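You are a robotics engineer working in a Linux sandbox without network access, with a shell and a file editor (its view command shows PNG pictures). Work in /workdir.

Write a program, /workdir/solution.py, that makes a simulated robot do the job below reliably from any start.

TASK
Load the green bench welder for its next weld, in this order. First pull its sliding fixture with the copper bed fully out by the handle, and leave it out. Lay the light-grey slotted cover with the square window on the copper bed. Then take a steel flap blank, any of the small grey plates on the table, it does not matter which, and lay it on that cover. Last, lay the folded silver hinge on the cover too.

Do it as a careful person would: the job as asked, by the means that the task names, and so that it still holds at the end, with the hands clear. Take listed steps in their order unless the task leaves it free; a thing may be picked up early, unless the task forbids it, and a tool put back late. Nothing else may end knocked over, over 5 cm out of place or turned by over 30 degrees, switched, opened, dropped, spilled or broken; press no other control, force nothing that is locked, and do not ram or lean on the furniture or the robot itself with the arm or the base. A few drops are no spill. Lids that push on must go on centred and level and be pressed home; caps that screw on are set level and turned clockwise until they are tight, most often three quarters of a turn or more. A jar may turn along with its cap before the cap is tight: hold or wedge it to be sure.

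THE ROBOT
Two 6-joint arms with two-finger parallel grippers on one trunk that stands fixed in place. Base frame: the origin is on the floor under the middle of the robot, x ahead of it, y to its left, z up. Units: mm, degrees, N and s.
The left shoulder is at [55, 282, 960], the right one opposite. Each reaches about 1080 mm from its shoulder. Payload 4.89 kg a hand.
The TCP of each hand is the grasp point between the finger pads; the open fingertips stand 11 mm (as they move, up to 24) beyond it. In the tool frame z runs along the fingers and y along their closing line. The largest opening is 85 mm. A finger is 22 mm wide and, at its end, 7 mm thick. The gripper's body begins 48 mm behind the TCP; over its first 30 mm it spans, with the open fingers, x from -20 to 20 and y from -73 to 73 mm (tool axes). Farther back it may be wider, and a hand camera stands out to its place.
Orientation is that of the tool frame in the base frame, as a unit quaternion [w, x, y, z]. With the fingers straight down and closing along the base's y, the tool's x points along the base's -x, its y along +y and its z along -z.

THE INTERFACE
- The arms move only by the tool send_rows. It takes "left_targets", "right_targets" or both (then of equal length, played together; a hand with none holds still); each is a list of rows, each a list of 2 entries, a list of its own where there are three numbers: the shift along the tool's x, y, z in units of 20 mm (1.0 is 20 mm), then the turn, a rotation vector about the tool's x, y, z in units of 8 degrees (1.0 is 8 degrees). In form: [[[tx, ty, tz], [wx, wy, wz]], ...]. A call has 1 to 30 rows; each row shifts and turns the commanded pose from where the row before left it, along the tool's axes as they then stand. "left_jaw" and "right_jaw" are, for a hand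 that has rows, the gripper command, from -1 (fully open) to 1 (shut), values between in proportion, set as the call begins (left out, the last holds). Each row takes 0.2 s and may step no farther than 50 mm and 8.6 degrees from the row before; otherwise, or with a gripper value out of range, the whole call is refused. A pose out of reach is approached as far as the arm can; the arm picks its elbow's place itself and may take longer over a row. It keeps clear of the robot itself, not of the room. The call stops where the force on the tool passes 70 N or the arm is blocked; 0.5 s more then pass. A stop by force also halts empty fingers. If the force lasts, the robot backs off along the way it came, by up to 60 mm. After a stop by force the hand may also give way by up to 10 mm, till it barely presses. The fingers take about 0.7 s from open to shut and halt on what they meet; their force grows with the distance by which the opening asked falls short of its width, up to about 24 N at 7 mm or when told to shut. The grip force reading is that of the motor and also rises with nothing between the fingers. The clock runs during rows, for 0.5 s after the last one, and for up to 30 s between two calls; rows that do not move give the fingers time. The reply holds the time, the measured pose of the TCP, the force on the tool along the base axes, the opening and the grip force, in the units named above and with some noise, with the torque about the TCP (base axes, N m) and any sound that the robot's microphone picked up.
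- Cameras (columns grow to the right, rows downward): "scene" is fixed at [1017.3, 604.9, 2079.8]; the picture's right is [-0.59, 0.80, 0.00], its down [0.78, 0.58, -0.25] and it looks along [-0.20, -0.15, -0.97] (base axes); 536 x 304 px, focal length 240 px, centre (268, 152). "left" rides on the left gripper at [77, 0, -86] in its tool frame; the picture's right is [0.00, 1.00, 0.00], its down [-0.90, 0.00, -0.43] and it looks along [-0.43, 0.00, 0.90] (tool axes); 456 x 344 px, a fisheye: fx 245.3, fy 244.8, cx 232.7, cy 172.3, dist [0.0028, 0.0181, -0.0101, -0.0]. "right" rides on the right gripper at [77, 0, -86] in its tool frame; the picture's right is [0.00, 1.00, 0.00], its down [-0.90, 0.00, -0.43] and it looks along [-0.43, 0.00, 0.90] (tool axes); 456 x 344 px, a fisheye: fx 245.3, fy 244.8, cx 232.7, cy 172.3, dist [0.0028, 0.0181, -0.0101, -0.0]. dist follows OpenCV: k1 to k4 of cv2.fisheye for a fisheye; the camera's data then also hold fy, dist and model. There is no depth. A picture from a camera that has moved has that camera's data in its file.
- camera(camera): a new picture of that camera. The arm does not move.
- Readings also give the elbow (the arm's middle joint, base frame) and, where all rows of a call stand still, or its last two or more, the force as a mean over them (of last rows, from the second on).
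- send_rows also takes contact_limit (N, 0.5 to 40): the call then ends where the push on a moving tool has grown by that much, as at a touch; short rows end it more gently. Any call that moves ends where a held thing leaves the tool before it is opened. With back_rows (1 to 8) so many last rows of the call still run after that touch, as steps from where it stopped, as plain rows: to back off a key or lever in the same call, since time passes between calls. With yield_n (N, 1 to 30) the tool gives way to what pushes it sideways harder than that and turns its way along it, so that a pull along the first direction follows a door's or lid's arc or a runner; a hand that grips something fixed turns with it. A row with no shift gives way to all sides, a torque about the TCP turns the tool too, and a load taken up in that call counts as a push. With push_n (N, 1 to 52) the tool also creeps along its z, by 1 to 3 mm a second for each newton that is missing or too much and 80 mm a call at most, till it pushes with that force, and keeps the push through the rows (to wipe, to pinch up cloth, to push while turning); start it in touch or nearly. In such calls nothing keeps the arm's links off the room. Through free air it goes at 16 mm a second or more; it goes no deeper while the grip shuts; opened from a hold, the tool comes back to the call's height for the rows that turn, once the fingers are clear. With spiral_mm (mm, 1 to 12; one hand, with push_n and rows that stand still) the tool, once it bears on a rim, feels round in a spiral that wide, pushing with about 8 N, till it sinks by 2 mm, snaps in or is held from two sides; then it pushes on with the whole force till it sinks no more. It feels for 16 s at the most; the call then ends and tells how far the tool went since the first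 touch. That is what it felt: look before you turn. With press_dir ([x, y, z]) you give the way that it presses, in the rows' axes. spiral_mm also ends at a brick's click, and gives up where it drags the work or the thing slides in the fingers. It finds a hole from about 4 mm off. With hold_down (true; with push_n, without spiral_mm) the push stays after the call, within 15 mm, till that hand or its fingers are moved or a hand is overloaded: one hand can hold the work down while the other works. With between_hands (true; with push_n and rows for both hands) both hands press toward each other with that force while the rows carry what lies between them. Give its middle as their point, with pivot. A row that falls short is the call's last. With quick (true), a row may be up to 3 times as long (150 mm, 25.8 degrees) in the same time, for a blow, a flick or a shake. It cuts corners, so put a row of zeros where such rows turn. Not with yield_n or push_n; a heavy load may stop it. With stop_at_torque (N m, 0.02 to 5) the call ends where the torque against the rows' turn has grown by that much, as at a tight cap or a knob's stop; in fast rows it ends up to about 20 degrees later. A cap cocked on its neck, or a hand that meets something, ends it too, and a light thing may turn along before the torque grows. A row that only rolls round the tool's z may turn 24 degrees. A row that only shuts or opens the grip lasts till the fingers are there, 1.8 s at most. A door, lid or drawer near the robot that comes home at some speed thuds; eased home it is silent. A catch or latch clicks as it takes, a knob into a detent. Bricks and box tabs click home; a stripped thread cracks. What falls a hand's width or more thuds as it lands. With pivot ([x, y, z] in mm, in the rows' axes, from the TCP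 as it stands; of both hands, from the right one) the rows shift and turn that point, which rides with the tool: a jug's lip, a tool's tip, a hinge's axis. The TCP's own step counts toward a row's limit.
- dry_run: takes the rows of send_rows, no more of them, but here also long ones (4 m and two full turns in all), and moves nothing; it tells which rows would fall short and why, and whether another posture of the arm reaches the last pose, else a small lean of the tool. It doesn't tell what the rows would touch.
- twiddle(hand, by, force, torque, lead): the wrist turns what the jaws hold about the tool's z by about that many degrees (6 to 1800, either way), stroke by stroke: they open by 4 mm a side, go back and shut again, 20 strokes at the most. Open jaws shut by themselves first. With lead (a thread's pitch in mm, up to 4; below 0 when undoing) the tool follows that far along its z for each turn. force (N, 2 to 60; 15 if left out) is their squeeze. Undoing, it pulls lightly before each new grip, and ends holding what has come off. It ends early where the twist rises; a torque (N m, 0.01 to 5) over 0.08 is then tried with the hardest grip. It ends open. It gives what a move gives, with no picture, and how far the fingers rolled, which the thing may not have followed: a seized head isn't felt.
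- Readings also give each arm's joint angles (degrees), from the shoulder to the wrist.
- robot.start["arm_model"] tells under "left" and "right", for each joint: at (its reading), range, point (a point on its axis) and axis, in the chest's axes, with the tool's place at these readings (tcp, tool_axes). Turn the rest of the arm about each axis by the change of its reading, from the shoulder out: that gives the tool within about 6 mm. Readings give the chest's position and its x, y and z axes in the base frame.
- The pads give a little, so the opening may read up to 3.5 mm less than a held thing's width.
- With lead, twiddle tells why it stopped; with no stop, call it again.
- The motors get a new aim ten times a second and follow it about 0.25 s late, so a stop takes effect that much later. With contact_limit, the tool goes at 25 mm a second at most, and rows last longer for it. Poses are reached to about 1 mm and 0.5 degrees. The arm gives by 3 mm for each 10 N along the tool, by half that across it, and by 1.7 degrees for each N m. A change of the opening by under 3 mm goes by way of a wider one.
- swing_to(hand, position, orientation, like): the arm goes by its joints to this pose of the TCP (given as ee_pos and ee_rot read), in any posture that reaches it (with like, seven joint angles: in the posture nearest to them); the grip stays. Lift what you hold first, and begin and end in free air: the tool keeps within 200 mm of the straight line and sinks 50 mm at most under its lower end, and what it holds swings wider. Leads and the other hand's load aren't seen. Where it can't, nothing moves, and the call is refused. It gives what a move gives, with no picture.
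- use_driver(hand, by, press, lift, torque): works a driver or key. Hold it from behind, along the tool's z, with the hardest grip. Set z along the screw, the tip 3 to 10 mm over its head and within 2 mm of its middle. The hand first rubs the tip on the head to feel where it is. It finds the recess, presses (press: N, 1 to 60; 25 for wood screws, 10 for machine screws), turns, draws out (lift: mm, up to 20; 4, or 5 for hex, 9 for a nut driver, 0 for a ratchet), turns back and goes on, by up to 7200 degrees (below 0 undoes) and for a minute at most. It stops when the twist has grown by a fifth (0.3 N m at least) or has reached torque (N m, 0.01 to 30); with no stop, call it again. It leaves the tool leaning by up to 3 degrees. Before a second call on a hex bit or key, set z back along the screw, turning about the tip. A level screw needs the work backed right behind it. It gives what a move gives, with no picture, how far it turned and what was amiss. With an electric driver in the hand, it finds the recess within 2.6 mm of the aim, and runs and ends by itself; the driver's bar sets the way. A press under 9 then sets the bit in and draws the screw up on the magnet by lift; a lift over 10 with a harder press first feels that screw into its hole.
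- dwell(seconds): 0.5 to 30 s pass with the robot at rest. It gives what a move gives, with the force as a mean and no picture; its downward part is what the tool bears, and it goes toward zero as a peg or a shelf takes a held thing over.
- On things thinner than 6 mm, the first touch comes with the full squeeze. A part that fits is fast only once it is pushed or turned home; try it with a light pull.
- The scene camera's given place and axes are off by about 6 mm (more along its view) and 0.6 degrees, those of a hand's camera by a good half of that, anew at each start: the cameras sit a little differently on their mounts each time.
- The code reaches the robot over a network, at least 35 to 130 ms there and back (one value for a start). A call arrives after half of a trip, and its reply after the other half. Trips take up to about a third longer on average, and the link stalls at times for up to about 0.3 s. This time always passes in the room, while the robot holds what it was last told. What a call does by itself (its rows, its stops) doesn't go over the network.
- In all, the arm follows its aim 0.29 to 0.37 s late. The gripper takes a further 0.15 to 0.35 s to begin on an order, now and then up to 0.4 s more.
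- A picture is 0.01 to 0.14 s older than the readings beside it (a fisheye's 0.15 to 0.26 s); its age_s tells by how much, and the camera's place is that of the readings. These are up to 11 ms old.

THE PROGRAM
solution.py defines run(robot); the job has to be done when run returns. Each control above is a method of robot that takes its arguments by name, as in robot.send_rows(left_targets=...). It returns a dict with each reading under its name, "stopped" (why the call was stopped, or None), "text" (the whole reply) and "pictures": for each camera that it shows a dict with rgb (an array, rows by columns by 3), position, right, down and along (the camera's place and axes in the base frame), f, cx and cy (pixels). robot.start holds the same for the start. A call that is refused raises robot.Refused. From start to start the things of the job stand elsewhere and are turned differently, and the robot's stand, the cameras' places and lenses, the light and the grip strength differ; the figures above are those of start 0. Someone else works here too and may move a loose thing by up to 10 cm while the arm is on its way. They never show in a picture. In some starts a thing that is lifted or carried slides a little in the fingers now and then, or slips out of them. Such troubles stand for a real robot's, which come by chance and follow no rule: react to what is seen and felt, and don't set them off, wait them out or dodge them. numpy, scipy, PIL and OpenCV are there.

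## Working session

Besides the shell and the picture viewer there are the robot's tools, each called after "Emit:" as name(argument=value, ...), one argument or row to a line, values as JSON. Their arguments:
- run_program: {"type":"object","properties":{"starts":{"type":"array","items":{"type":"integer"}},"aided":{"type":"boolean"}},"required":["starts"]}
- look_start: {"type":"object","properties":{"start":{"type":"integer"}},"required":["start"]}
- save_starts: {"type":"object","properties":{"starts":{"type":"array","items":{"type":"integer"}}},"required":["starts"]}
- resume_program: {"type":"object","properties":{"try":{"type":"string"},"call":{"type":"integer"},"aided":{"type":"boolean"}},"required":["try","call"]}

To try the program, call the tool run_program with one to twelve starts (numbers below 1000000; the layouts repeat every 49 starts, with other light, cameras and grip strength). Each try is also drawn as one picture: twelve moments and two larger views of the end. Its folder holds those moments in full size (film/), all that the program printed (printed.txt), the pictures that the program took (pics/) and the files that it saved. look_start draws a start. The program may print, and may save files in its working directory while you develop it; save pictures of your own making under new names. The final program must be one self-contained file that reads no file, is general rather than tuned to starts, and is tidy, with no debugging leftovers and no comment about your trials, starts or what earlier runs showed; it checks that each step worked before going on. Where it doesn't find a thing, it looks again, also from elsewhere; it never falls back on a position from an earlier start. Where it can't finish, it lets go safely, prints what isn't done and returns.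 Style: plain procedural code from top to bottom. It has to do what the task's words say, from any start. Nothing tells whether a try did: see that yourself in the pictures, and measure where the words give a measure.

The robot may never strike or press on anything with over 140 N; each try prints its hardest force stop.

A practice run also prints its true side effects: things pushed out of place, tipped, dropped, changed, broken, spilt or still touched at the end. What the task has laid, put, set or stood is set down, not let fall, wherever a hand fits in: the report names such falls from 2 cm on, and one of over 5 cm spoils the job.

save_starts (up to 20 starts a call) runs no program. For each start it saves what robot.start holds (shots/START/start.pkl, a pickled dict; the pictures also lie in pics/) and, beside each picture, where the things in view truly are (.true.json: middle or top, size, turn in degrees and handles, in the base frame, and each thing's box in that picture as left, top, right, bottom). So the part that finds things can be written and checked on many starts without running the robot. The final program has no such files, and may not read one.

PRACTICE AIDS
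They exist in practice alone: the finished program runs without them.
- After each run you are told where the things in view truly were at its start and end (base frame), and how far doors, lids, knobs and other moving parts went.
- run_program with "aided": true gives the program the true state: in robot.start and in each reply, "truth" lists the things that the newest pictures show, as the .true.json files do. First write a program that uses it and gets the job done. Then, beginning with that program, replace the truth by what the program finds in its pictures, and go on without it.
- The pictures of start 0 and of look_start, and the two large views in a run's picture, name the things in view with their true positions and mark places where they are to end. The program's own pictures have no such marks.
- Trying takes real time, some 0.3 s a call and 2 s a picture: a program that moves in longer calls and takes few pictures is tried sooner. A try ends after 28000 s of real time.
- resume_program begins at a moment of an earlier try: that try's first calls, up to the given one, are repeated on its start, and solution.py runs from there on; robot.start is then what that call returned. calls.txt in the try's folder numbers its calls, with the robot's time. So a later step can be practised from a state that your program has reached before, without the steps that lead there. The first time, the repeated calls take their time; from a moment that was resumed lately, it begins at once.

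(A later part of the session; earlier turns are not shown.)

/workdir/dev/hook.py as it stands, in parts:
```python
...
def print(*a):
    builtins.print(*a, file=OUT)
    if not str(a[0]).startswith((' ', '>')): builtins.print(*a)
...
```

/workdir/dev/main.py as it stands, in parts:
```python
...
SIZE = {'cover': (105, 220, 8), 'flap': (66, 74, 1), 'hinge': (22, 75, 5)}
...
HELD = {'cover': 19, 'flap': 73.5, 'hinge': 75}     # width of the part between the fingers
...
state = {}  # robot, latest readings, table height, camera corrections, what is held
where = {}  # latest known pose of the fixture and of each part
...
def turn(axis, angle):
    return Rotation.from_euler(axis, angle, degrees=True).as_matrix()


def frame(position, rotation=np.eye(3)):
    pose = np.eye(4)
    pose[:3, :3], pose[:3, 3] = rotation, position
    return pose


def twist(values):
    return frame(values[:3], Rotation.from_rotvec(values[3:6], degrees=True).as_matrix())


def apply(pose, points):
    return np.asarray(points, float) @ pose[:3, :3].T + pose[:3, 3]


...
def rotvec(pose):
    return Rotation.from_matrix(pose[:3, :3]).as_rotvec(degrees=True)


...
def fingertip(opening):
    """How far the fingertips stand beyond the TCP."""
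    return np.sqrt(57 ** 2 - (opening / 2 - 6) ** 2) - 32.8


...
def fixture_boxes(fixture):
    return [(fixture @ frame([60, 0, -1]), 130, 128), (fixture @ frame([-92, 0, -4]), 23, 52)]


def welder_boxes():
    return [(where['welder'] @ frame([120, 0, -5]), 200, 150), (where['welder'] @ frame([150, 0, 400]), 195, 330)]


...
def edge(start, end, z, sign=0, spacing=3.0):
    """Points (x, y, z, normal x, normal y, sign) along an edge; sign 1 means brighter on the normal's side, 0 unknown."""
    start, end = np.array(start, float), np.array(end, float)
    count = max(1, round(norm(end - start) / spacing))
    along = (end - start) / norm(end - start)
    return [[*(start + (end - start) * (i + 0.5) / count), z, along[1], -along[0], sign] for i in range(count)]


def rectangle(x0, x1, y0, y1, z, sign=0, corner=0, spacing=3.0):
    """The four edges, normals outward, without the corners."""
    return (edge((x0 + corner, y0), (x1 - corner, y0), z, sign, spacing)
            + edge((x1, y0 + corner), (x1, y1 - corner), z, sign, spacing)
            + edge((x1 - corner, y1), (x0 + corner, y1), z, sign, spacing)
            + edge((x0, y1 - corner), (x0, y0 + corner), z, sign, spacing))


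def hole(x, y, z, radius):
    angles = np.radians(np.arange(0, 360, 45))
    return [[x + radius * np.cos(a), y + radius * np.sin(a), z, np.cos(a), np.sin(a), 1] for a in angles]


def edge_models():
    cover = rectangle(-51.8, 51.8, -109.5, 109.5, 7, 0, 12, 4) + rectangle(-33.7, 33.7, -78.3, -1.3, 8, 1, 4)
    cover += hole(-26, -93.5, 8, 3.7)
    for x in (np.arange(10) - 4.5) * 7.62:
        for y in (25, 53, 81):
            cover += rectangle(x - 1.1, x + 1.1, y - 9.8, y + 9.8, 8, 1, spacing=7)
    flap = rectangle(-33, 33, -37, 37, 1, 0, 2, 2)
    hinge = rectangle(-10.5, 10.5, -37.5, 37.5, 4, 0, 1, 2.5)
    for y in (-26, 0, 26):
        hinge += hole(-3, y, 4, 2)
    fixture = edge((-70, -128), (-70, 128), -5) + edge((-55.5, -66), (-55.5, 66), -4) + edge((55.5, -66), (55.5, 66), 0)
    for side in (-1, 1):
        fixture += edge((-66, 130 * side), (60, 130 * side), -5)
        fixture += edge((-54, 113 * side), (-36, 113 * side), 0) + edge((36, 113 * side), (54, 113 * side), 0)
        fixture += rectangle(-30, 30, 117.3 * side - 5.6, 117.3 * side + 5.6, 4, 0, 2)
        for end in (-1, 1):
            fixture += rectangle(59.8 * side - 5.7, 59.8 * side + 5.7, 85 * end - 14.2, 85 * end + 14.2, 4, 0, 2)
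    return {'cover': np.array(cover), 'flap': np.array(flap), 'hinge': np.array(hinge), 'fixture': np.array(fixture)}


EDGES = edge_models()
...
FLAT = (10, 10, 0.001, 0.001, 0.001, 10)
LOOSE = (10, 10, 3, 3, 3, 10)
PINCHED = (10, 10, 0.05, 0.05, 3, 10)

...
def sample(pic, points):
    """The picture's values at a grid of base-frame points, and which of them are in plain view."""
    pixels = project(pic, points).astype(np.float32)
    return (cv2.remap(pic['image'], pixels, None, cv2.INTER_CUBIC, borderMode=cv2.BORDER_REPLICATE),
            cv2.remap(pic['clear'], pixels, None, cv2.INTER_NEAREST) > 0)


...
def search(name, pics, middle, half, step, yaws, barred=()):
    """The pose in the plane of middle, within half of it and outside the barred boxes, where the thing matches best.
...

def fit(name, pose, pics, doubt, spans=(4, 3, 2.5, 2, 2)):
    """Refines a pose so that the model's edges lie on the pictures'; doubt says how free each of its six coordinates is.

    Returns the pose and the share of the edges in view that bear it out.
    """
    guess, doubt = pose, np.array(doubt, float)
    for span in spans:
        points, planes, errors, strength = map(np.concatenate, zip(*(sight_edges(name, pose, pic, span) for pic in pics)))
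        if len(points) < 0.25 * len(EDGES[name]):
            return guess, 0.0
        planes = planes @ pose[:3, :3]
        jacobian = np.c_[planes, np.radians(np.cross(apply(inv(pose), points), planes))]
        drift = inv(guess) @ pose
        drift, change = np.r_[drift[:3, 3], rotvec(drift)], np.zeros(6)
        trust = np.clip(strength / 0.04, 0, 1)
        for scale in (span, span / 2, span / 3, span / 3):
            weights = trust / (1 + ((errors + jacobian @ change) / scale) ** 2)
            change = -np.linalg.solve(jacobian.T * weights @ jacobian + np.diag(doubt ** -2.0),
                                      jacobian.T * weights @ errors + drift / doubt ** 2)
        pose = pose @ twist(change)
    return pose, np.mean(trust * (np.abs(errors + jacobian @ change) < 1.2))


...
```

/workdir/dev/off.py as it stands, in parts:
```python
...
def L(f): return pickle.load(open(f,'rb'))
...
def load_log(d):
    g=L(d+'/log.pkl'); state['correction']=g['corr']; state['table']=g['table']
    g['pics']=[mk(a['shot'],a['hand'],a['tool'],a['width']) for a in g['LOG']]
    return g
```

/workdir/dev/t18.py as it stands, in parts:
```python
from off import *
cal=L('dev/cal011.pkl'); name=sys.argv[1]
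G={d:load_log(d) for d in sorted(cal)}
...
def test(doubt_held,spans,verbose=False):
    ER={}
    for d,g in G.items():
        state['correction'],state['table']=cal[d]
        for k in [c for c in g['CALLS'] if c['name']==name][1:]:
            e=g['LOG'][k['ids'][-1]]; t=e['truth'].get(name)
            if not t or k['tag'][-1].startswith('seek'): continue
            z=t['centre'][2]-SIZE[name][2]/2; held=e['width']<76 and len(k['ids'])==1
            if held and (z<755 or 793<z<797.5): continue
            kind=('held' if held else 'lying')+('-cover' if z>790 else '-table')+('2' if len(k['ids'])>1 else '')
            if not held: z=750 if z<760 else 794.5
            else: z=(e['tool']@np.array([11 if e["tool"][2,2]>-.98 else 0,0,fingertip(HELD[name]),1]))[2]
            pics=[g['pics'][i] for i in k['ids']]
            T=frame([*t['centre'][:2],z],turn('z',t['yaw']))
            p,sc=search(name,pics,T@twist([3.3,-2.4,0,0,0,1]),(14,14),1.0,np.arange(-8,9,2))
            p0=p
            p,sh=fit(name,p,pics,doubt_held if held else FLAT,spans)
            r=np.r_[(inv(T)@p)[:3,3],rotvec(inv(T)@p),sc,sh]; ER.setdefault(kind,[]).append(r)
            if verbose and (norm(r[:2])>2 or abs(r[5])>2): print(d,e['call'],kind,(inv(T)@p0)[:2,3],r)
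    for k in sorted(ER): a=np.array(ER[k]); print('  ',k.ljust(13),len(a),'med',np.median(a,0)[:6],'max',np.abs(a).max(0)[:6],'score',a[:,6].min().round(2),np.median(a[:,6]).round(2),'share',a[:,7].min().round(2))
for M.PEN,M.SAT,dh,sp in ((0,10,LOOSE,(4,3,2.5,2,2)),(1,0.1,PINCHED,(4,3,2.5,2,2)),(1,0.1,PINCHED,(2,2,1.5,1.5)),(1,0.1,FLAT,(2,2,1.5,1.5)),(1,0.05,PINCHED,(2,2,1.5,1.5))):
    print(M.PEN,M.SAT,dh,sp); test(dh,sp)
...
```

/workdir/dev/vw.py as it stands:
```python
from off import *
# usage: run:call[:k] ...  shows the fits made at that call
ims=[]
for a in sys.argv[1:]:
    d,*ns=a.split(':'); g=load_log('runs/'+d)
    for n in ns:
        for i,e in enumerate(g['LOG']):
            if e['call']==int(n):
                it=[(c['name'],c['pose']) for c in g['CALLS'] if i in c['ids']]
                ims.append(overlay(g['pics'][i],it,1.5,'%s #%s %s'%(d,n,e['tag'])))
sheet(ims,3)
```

```bash
cd /workdir && python3 - <<'EOF'
s=open('dev/t18.py').read()
a=s.index('for M.PEN,M.SAT')
s=s[:a]+'''for M.PEN,M.SAT,dh,sp in ((1,0.1,LOOSE,(4,3,2.5,2,2)),(1,0.1,(10,10,1,.05,3,10),(4,3,2.5,2,2)),(1,0.1,(10,10,.3,.05,3,10),(3,2.5,2,2,2)),(1,0.1,(10,10,3,.05,3,10),(3,2.5,2,2,2)),(1,0.1,LOOSE,(3,2.5,2,2,2))):
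    print(M.PEN,M.SAT,dh,sp); test(dh,sp)
'''
s=s.replace("for k in sorted(ER): a=","for k in [k for k in sorted(ER) if 'held' in k]: a=")
open('dev/t18.py','w').write(s)
EOF
python3 dev/t18.py flap | cut -c1-170 ; python3 dev/t18.py hinge | cut -c1-170;  python3 dev/vw.py 011_start11:148:153 011_start27:147:139 011_start6:201 011_start5:174
```

```text
1 0.1 (10, 10, 3, 3, 3, 10) (4, 3, 2.5, 2, 2)
   held-cover    29 med [-1.18  0.25  0.66 -0.15  0.1  -0.17] max [2.95 1.51 1.75 0.81 0.58 1.51] score 0.38 0.45 share 0.88
   held-table    8 med [-0.78  0.07  0.45 -0.18  0.03 -0.45] max [1.51 0.88 1.   0.42 0.25 0.82] score 0.5 0.53 share 0.95
1 0.1 (10, 10, 1, 0.05, 3, 10) (4, 3, 2.5, 2, 2)
   held-cover    29 med [-1.14  0.26  0.65 -0.    0.1   0.07] max [2.94 1.53 1.68 0.01 0.65 1.63] score 0.38 0.45 share 0.85
   held-table    8 med [-0.79  0.08  0.44 -0.    0.08 -0.16] max [1.49 0.9  0.96 0.01 0.23 0.45] score 0.5 0.53 share 0.95
1 0.1 (10, 10, 0.3, 0.05, 3, 10) (3, 2.5, 2, 2, 2)
   held-cover    29 med [-0.87  0.28  0.48 -0.   -0.01  0.05] max [2.5  1.63 0.83 0.01 0.72 1.62] score 0.38 0.45 share 0.83
   held-table    8 med [-0.78  0.06  0.33 -0.    0.04 -0.16] max [1.21 0.89 0.71 0.   0.2  0.46] score 0.5 0.53 share 0.95
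1 0.1 (10, 10, 3, 0.05, 3, 10) (3, 2.5, 2, 2, 2)
   held-cover    29 med [-1.2   0.27  0.67 -0.    0.11  0.05] max [2.97 1.57 1.74 0.01 0.58 1.6 ] score 0.38 0.45 share 0.89
   held-table    8 med [-0.79  0.09  0.45 -0.    0.08 -0.16] max [1.51 0.89 0.98 0.01 0.24 0.45] score 0.5 0.53 share 0.95
1 0.1 (10, 10, 3, 3, 3, 10) (3, 2.5, 2, 2, 2)
   held-cover    29 med [-1.21  0.26  0.66 -0.14  0.1  -0.32] max [2.95 1.54 1.79 0.83 0.61 1.33] score 0.38 0.45 share 0.89
   held-table    8 med [-0.79  0.07  0.45 -0.21  0.03 -0.47] max [1.51 0.87 1.01 0.33 0.25 0.73] score 0.5 0.53 share 0.94
1 0.1 (10, 10, 3, 3, 3, 10) (4, 3, 2.5, 2, 2)
   held-cover    20 med [-0.86 -0.16  1.13  0.32  0.66  1.3 ] max [1.5  0.69 2.37 1.73 3.42 3.54] score 0.48 0.56 share 0.86
   held-table    9 med [-0.27  0.23  1.17 -0.59 -0.52  1.1 ] max [0.94 0.98 2.24 1.58 2.86 2.88] score 0.49 0.62 share 0.88
1 0.1 (10, 10, 1, 0.05, 3, 10) (4, 3, 2.5, 2, 2)
   held-cover    20 med [-0.99 -0.1   0.7  -0.    0.91  0.48] max [2.12 0.69 1.42 0.03 3.06 1.39] score 0.48 0.56 share 0.87
   held-table    9 med [-0.86  0.24  0.86 -0.   -0.07  0.08] max [1.87 0.99 1.51 0.02 2.76 0.8 ] score 0.49 0.62 share 0.88
1 0.1 (10, 10, 0.3, 0.05, 3, 10) (3, 2.5, 2, 2, 2)
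   held-cover    20 med [-1.99 -0.15  0.12 -0.01  1.19  0.58] max [4.15 0.67 0.15 0.03 2.94 1.81] score 0.48 0.56 share 0.85
   held-table    9 med [-1.95  0.27  0.12 -0.    0.59  0.25] max [3.61 0.99 0.14 0.02 2.48 0.81] score 0.49 0.62 share 0.86
1 0.1 (10, 10, 3, 0.05, 3, 10) (3, 2.5, 2, 2, 2)
   held-cover    20 med [-0.8  -0.11  1.13 -0.    0.66  0.62] max [1.3  0.69 2.29 0.03 3.19 1.35] score 0.48 0.56 share 0.88
   held-table    9 med [-0.24  0.24  1.17 -0.   -0.39  0.05] max [0.79 0.99 2.28 0.02 2.88 0.8 ] score 0.49 0.62 share 0.89
1 0.1 (10, 10, 3, 3, 3, 10) (3, 2.5, 2, 2, 2)
   held-cover    20 med [-0.87 -0.17  1.14  0.24  0.66  1.32] max [1.29 0.69 2.37 1.62 3.38 3.74] score 0.48 0.56 share 0.84
   held-table    9 med [-0.24  0.23  1.17 -0.58 -0.54  1.12] max [0.96 0.98 2.28 1.6  2.88 2.85] score 0.49 0.62 share 0.88
```

View /workdir/dev/a.png

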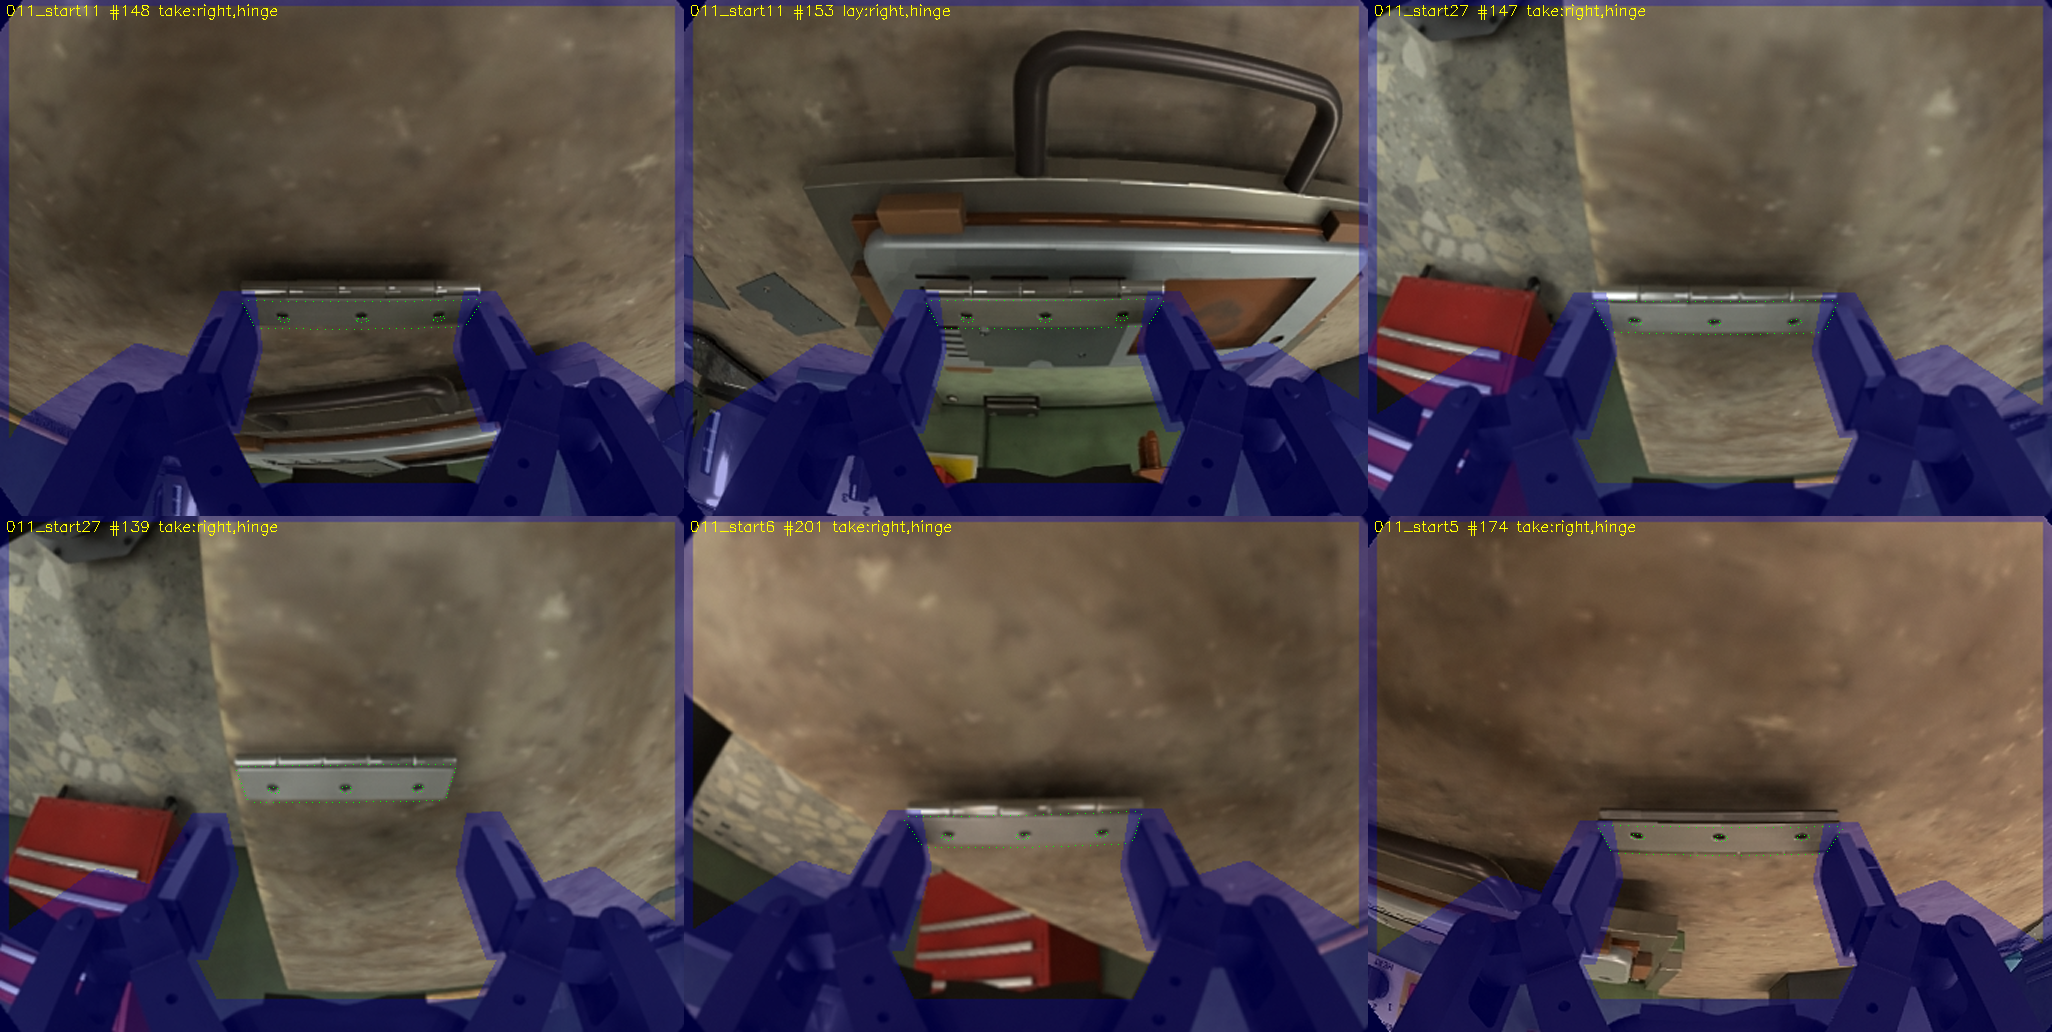

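```bash
cd /workdir && cat > dev/t19.py <<'EOF'
from off import *
cal=L('dev/cal011.pkl'); name='hinge'
G={d:load_log(d) for d in sorted(cal)}
def test(doubt_held,spans):
    ER={}
    for d,g in G.items():
        state['correction'],state['table']=cal[d]
        for n,k in enumerate([c for c in g['CALLS'] if c['name']==name]):
            e=g['LOG'][k['ids'][-1]]; t=e['truth'].get(name) or [g['LOG'][i]['truth'][name] for i in k['ids'] if name in g['LOG'][i]['truth']][0]
            if not t or k['tag'][-1].startswith('seek'): continue
            z=t['centre'][2]-SIZE[name][2]/2; held=e['width']<76 and len(k['ids'])==1
            if held and (z<755 or 793<z<797.5): continue
            kind=('held' if held else 'lying')+('' if held else '-cover' if z>790 else '-table')+(str(len(k['ids'])))
            if not held: z=750 if z<760 else 794.5
            else: z=(e['tool']@np.array([11 if e["tool"][2,2]>-.98 else 0,0,fingertip(HELD[name]),1]))[2]
            pics=[g['pics'][i] for i in k['ids']]
            T=frame([*t['centre'][:2],z],turn('z',t['yaw']))
            p,sc=search(name,pics,T@twist([3.3,-2.4,0,0,0,1]),(14,14),1.0,np.arange(-8,9,2))
            _,sc2=search(name,pics,T@twist([3.3,-2.4,0,0,0,180]),(14,14),1.0,np.arange(-8,9,2))
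            p,sh=fit(name,p,pics,doubt_held if held else FLAT,spans)
            r=np.r_[(inv(T)@p)[:3,3],rotvec(inv(T)@p),sc,sh,sc-sc2]; ER.setdefault(kind,[]).append(r)
    for k in sorted(ER): a=np.array(ER[k]); print('  ',k.ljust(13),len(a),'med',np.median(a,0)[:6],'max',np.abs(a).max(0)[:6],'score',a[:,6].min().round(2),np.median(a[:,6]).round(2),'flip',a[:,8].min().round(2))
for z,x1,kn in ((5,7,1),(4.5,6.7,1),(5,7,0),(5.5,7,1)):
    h=rectangle(-11,x1,-37.5,37.5,z,0,1,2.5)+(edge((11,-37),(11,37),3,0,5) if kn else [])
    for y in (-26,0,26): h+=hole(-3.3,y,z,2)
    EDGES['hinge']=np.array(h); print(z,x1,kn); test((10,10,.3,.05,3,10),(3,2.5,2,2,2))
EOF
python3 dev/t19.py
```

```text
5 7 1
   held1         29 med [ 0.29 -0.06  0.03  0.    0.09  0.29] max [1.76 1.01 0.12 0.03 2.92 1.52] score 0.48 0.59 flip 0.09
   lying-cover2  8 med [ 0.43 -0.07 -0.    0.   -0.    0.13] max [0.82 0.84 0.   0.   0.   0.53] score 0.6 0.73 flip 0.15
   lying-table1  18 med [ 0.19  0.12  0.   -0.    0.   -0.14] max [1.38 0.69 0.   0.   0.   0.74] score 0.73 0.82 flip 0.1
   lying-table8  8 med [ 0.19  0.11 -0.   -0.   -0.   -0.09] max [0.7  0.68 0.   0.   0.   0.6 ] score 0.5 0.67 flip 0.15
4.5 6.7 1
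   held1         29 med [-0.38 -0.05  0.1   0.01  0.88  0.29] max [2.51 1.03 0.16 0.03 3.   1.59] score 0.47 0.57 flip 0.13
   lying-cover2  8 med [ 0.39 -0.02  0.    0.    0.    0.08] max [0.75 0.76 0.   0.   0.   0.49] score 0.62 0.72 flip 0.17
   lying-table1  18 med [ 0.17  0.14  0.   -0.    0.   -0.14] max [1.63 0.71 0.   0.   0.   0.89] score 0.74 0.8 flip 0.1
   lying-table8  8 med [ 0.24 -0.01  0.   -0.   -0.    0.06] max [0.81 0.55 0.   0.   0.   0.51] score 0.48 0.69 flip 0.13
5 7 0
   held1         29 med [ 0.37 -0.09  0.03  0.01  0.47  0.31] max [1.68 1.01 0.14 0.02 2.77 1.34] score 0.46 0.64 flip 0.2
   lying-cover2  8 med [ 0.46 -0.07 -0.    0.   -0.    0.16] max [0.72 0.84 0.   0.   0.   0.56] score 0.59 0.73 flip 0.15
   lying-table1  18 med [ 0.25  0.12  0.    0.    0.   -0.12] max [1.53 0.68 0.   0.   0.   0.78] score 0.71 0.85 flip 0.14
   lying-table8  8 med [ 0.63  0.12  0.   -0.   -0.   -0.12] max [0.9  0.68 0.   0.   0.   0.49] score 0.47 0.67 flip 0.08
5.5 7 1
   held1         29 med [ 0.43 -0.03  0.    0.    0.1   0.24] max [2.4  0.8  0.14 0.02 2.86 1.12] score 0.47 0.59 flip 0.09
   lying-cover2  8 med [ 0.65 -0.12 -0.   -0.   -0.    0.17] max [1.05 0.88 0.   0.   0.   0.65] score 0.54 0.7 flip 0.14
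   lying-table1  18 med [ 0.19  0.08  0.   -0.    0.   -0.21] max [2.34 0.68 0.   0.   0.   0.79] score 0.74 0.8 flip 0.09
   lying-table8  8 med [ 0.41  0.24 -0.   -0.   -0.   -0.08] max [0.87 0.85 0.   0.   0.   0.45] score 0.49 0.65 flip 0.14
```

```bash
cd /workdir && python3 - <<'EOF'
s=open('dev/main.py').read()
s=s.replace("""    hinge = rectangle(-10.5, 10.5, -37.5, 37.5, 4, 0, 1, 2.5)
    for y in (-26, 0, 26):
        hinge += hole(-3, y, 4, 2)
""","""    hinge = rectangle(-11, 7, -37.5, 37.5, 5, 0, 1, 2.5) + edge((11, -37), (11, 37), 3, 0, 5)
    for y in (-26, 0, 26):
        hinge += hole(-3.3, y, 5, 2)
""")
s=s.replace("PINCHED = (10, 10, 0.05, 0.05, 3, 10)","PINCHED = (10, 10, 0.3, 0.05, 3, 10)").replace("spans=(4, 3, 2.5, 2, 2)","spans=(3, 2.5, 2, 2, 2)")
open('dev/main.py','w').write(s)
EOF
cat > dev/t20.py <<'EOF'
from off import *
cal=L('dev/cal011.pkl')
G={d:load_log(d) for d in sorted(cal)}
def wide(name,pics,mid,half,h,barred):
    p,s=search(name,pics,frame([*mid,h]),half,2.0 if name=='cover' else 1.5,np.arange(0,180 if name=='flap' else 360,3 if name=='cover' else 5),barred)
    p,_=fit(name,p,pics,FLAT); _,s2=search(name,pics,p,(2,2),1.0,[0])
    return p,s,s2
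for M.PEN in (1.0,0.5):
  R={}
  for d,g in G.items():
    state['correction'],state['table']=cal[d]
    C=g['CALLS']; pics=[g['pics'][i] for i in C[0]['ids']]; fx=C[0]['pose']
    where.clear(); where['welder']=where['fixture']=fx
    p,s=search('fixture',pics,frame([1050,0,786]),(200,300),2.0,np.arange(-20,21,2))
    _,s2=search('fixture',pics,frame([1050,0,786]),(200,300),2.0,np.arange(-20,21,2),[(p,15,15)])
    R.setdefault('survey fixture',[]).append([s,s2])
    mid=apply(fx,[-340,80,0])[:2]; bar=welder_boxes()+fixture_boxes(fx)[:1]
    for name in SIZE:
        p,s,sf=wide(name,pics,mid,(190,540),state['table'],bar)
        q,s2,sf2=wide(name,pics,mid,(190,540),state['table'],bar+[(p,SIZE[name][0]/2+10,SIZE[name][1]/2+10)])
        R.setdefault('survey '+name,[]).append([s,sf,s2,sf2])
        if name=='cover': bar=bar+[(p,52,110)]
    fo=[c for c in C if c['name']=='fixture'][2]; pe=[g['pics'][i] for i in fo['ids']]
    R.setdefault('close fixture',[]).append([search('fixture',pe,fo['pose'],(3,3),1.,[0])[1],search('fixture',pe,fo['pose'],(105,20),1.,[0],[(fo['pose'],6,6)])[1]])
    co=[c for c in C if c['name']=='cover' and len(c['ids'])==2][0]; pc=[g['pics'][i] for i in co['ids']]
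    R.setdefault('nest cover',[]).append([wide('cover',pc,fo['pose'][:2,3],(40,40),786,[])[2],wide('cover',pe,fo['pose'][:2,3],(40,40),786,[])[2]])
    for name in ('flap','hinge'):
        k=[c for c in C if c['name']==name and len(c['ids'])==2][-1]; pk=[g['pics'][i] for i in k['ids']]
        R.setdefault('on cover '+name,[]).append([*wide(name,pk,fo['pose'][:2,3],(60,115),794.5,[])[1:],*wide(name,pc,fo['pose'][:2,3],(60,115),794.5,[])[1:],*wide(name,pc,fo['pose'][:2,3]-[130,0],(100,150),750,fixture_boxes(fo['pose'])[:1]+[(g['LOG'][co['ids'][0]]['where'][name],40,40)])[1:]])
  print('PEN',M.PEN)
  for k,v in R.items(): print(k.ljust(16),'min',np.min(v,0),'max',np.max(v,0))
EOF
time python3 dev/t20.py
```

```text
PEN 1.0
survey fixture   min [0.35 0.32] max [0.4  0.39]
survey cover     min [ 0.55  0.8  -0.08  0.03] max [ 0.74  0.91 -0.02  0.18]
survey flap      min [0.53 0.51 0.07 0.1 ] max [0.56 0.6  0.19 0.19]
survey hinge     min [0.42 0.52 0.2  0.16] max [0.68 0.78 0.25 0.27]
close fixture    min [0.77 0.49] max [0.84 0.57]
nest cover       min [ 0.88 -0.03] max [0.9  0.07]
on cover flap    min [0.38 0.48 0.37 0.47 0.08 0.05] max [0.42 0.51 0.42 0.52 0.25 0.3 ]
on cover hinge   min [0.55 0.59 0.35 0.37 0.14 0.18] max [0.67 0.78 0.43 0.49 0.18 0.25]
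PEN 0.5
survey fixture   min [0.45 0.44] max [0.58 0.5 ]
survey cover     min [0.63 0.82 0.03 0.09] max [0.79 0.92 0.08 0.23]
survey flap      min [0.63 0.58 0.18 0.19] max [0.68 0.68 0.32 0.32]
survey hinge     min [0.49 0.58 0.29 0.24] max [0.75 0.8  0.32 0.31]
close fixture    min [0.84 0.57] max [0.88 0.63]
nest cover       min [0.9 0.1] max [0.92 0.14]
on cover flap    min [0.67 0.7  0.67 0.7  0.18 0.17] max [0.7  0.74 0.7  0.74 0.34 0.37]
on cover hinge   min [0.6  0.6  0.47 0.43 0.22 0.24] max [0.72 0.79 0.52 0.53 0.27 0.31]
real	4m37.478s
user	4m36.306s
sys	0m4.750s
```

```bash
cd /workdir && cat > dev/t21.py <<'EOF'
from off import *
cal=L('dev/cal011.pkl')
G={d:load_log(d) for d in sorted(cal)}
M.PEN=0
for d,g in G.items():
    state['correction'],state['table']=cal[d]
    C=g['CALLS']; pics=[g['pics'][i] for i in C[0]['ids']]; fx=C[0]['pose']
    t=time.time()
    p,s=search('fixture',pics,frame([1050,0,786]),(200,300),2.0,np.arange(-20,21,2))
    q,s2=search('fixture',pics,frame([1050,0,786]),(200,300),2.0,np.arange(-20,21,2),[(p,15,15)])
    p2,_=fit('fixture',p,pics,FLAT)
    # colours
    co=[c for c in C if c['name']=='hinge' and len(c['ids'])==2][-1]; e=g['LOG'][co['ids'][0]]; W=e['where']; o=''
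    for nm,pt in (('cover',[[42,-40,8]]),('cover',[[20,-60,0]]),('flap',[[0,0,1]]),('hinge',[[-3,13,5]]),('fixture',[[-160,-100,-36]])):
        o+=' %s'%np.array([sample(g['pics'][i],apply(W[nm],pt)[None])[0][0,0,1] for i in co['ids']])
    print(d[9:],'%.2f %.2f'%(s,s2),(inv(p)@q)[:2,3],'%.2f'%search('fixture',pics,p2,(1.5,1.5),1.,[0])[1],'%.1fs'%(time.time()-t),o)
EOF
python3 dev/t21.py; python3 dev/vw.py 011_start3:42:44:48 011_start11:44:38:46
```

```text
start11 0.77 0.64 [ 134. -190.] 0.65 1.7s  [0.02 0.01] [0.76 0.71] [0.07 0.02] [0.11 0.08] [0.29 0.24]
start13 0.82 0.62 [ 124. -212.] 0.65 1.8s  [0.07 0.06] [0.85 0.76] [0.36 0.3 ] [0.17 0.13] [0.35 0.29]
start15 0.79 0.60 [ 2. 36.] 0.63 1.8s  [ 0. -0.] [0.82 0.34] [0.28 0.24] [ 0.09 -0.  ] [0.31 0.23]
start26 0.82 0.64 [  2. -18.] 0.71 1.7s  [0.03 0.02] [0.84 0.7 ] [0.1  0.05] [0.13 0.06] [0.3  0.27]
start27 0.86 0.63 [ -2. -18.] 0.75 1.8s  [-0.05 -0.04] [0.75 0.64] [ 0.01 -0.05] [0.06 0.02] [0.25 0.19]
start3 0.78 0.64 [ 134. -198.] 0.59 1.9s  [-0.18 -0.17] [0.63 0.5 ] [0.11 0.04] [-0.09 -0.11] [0.14 0.06]
start5 0.85 0.75 [ 128. -204.] 0.73 1.8s  [0.16 0.15] [0.93 0.87] [0.21 0.17] [0.26 0.21] [0.46 0.4 ]
start6 0.86 0.61 [  0. -18.] 0.73 1.7s  [0.08 0.07] [0.86 0.78] [0.36 0.3 ] [0.17 0.15] [0.37 0.31]
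```

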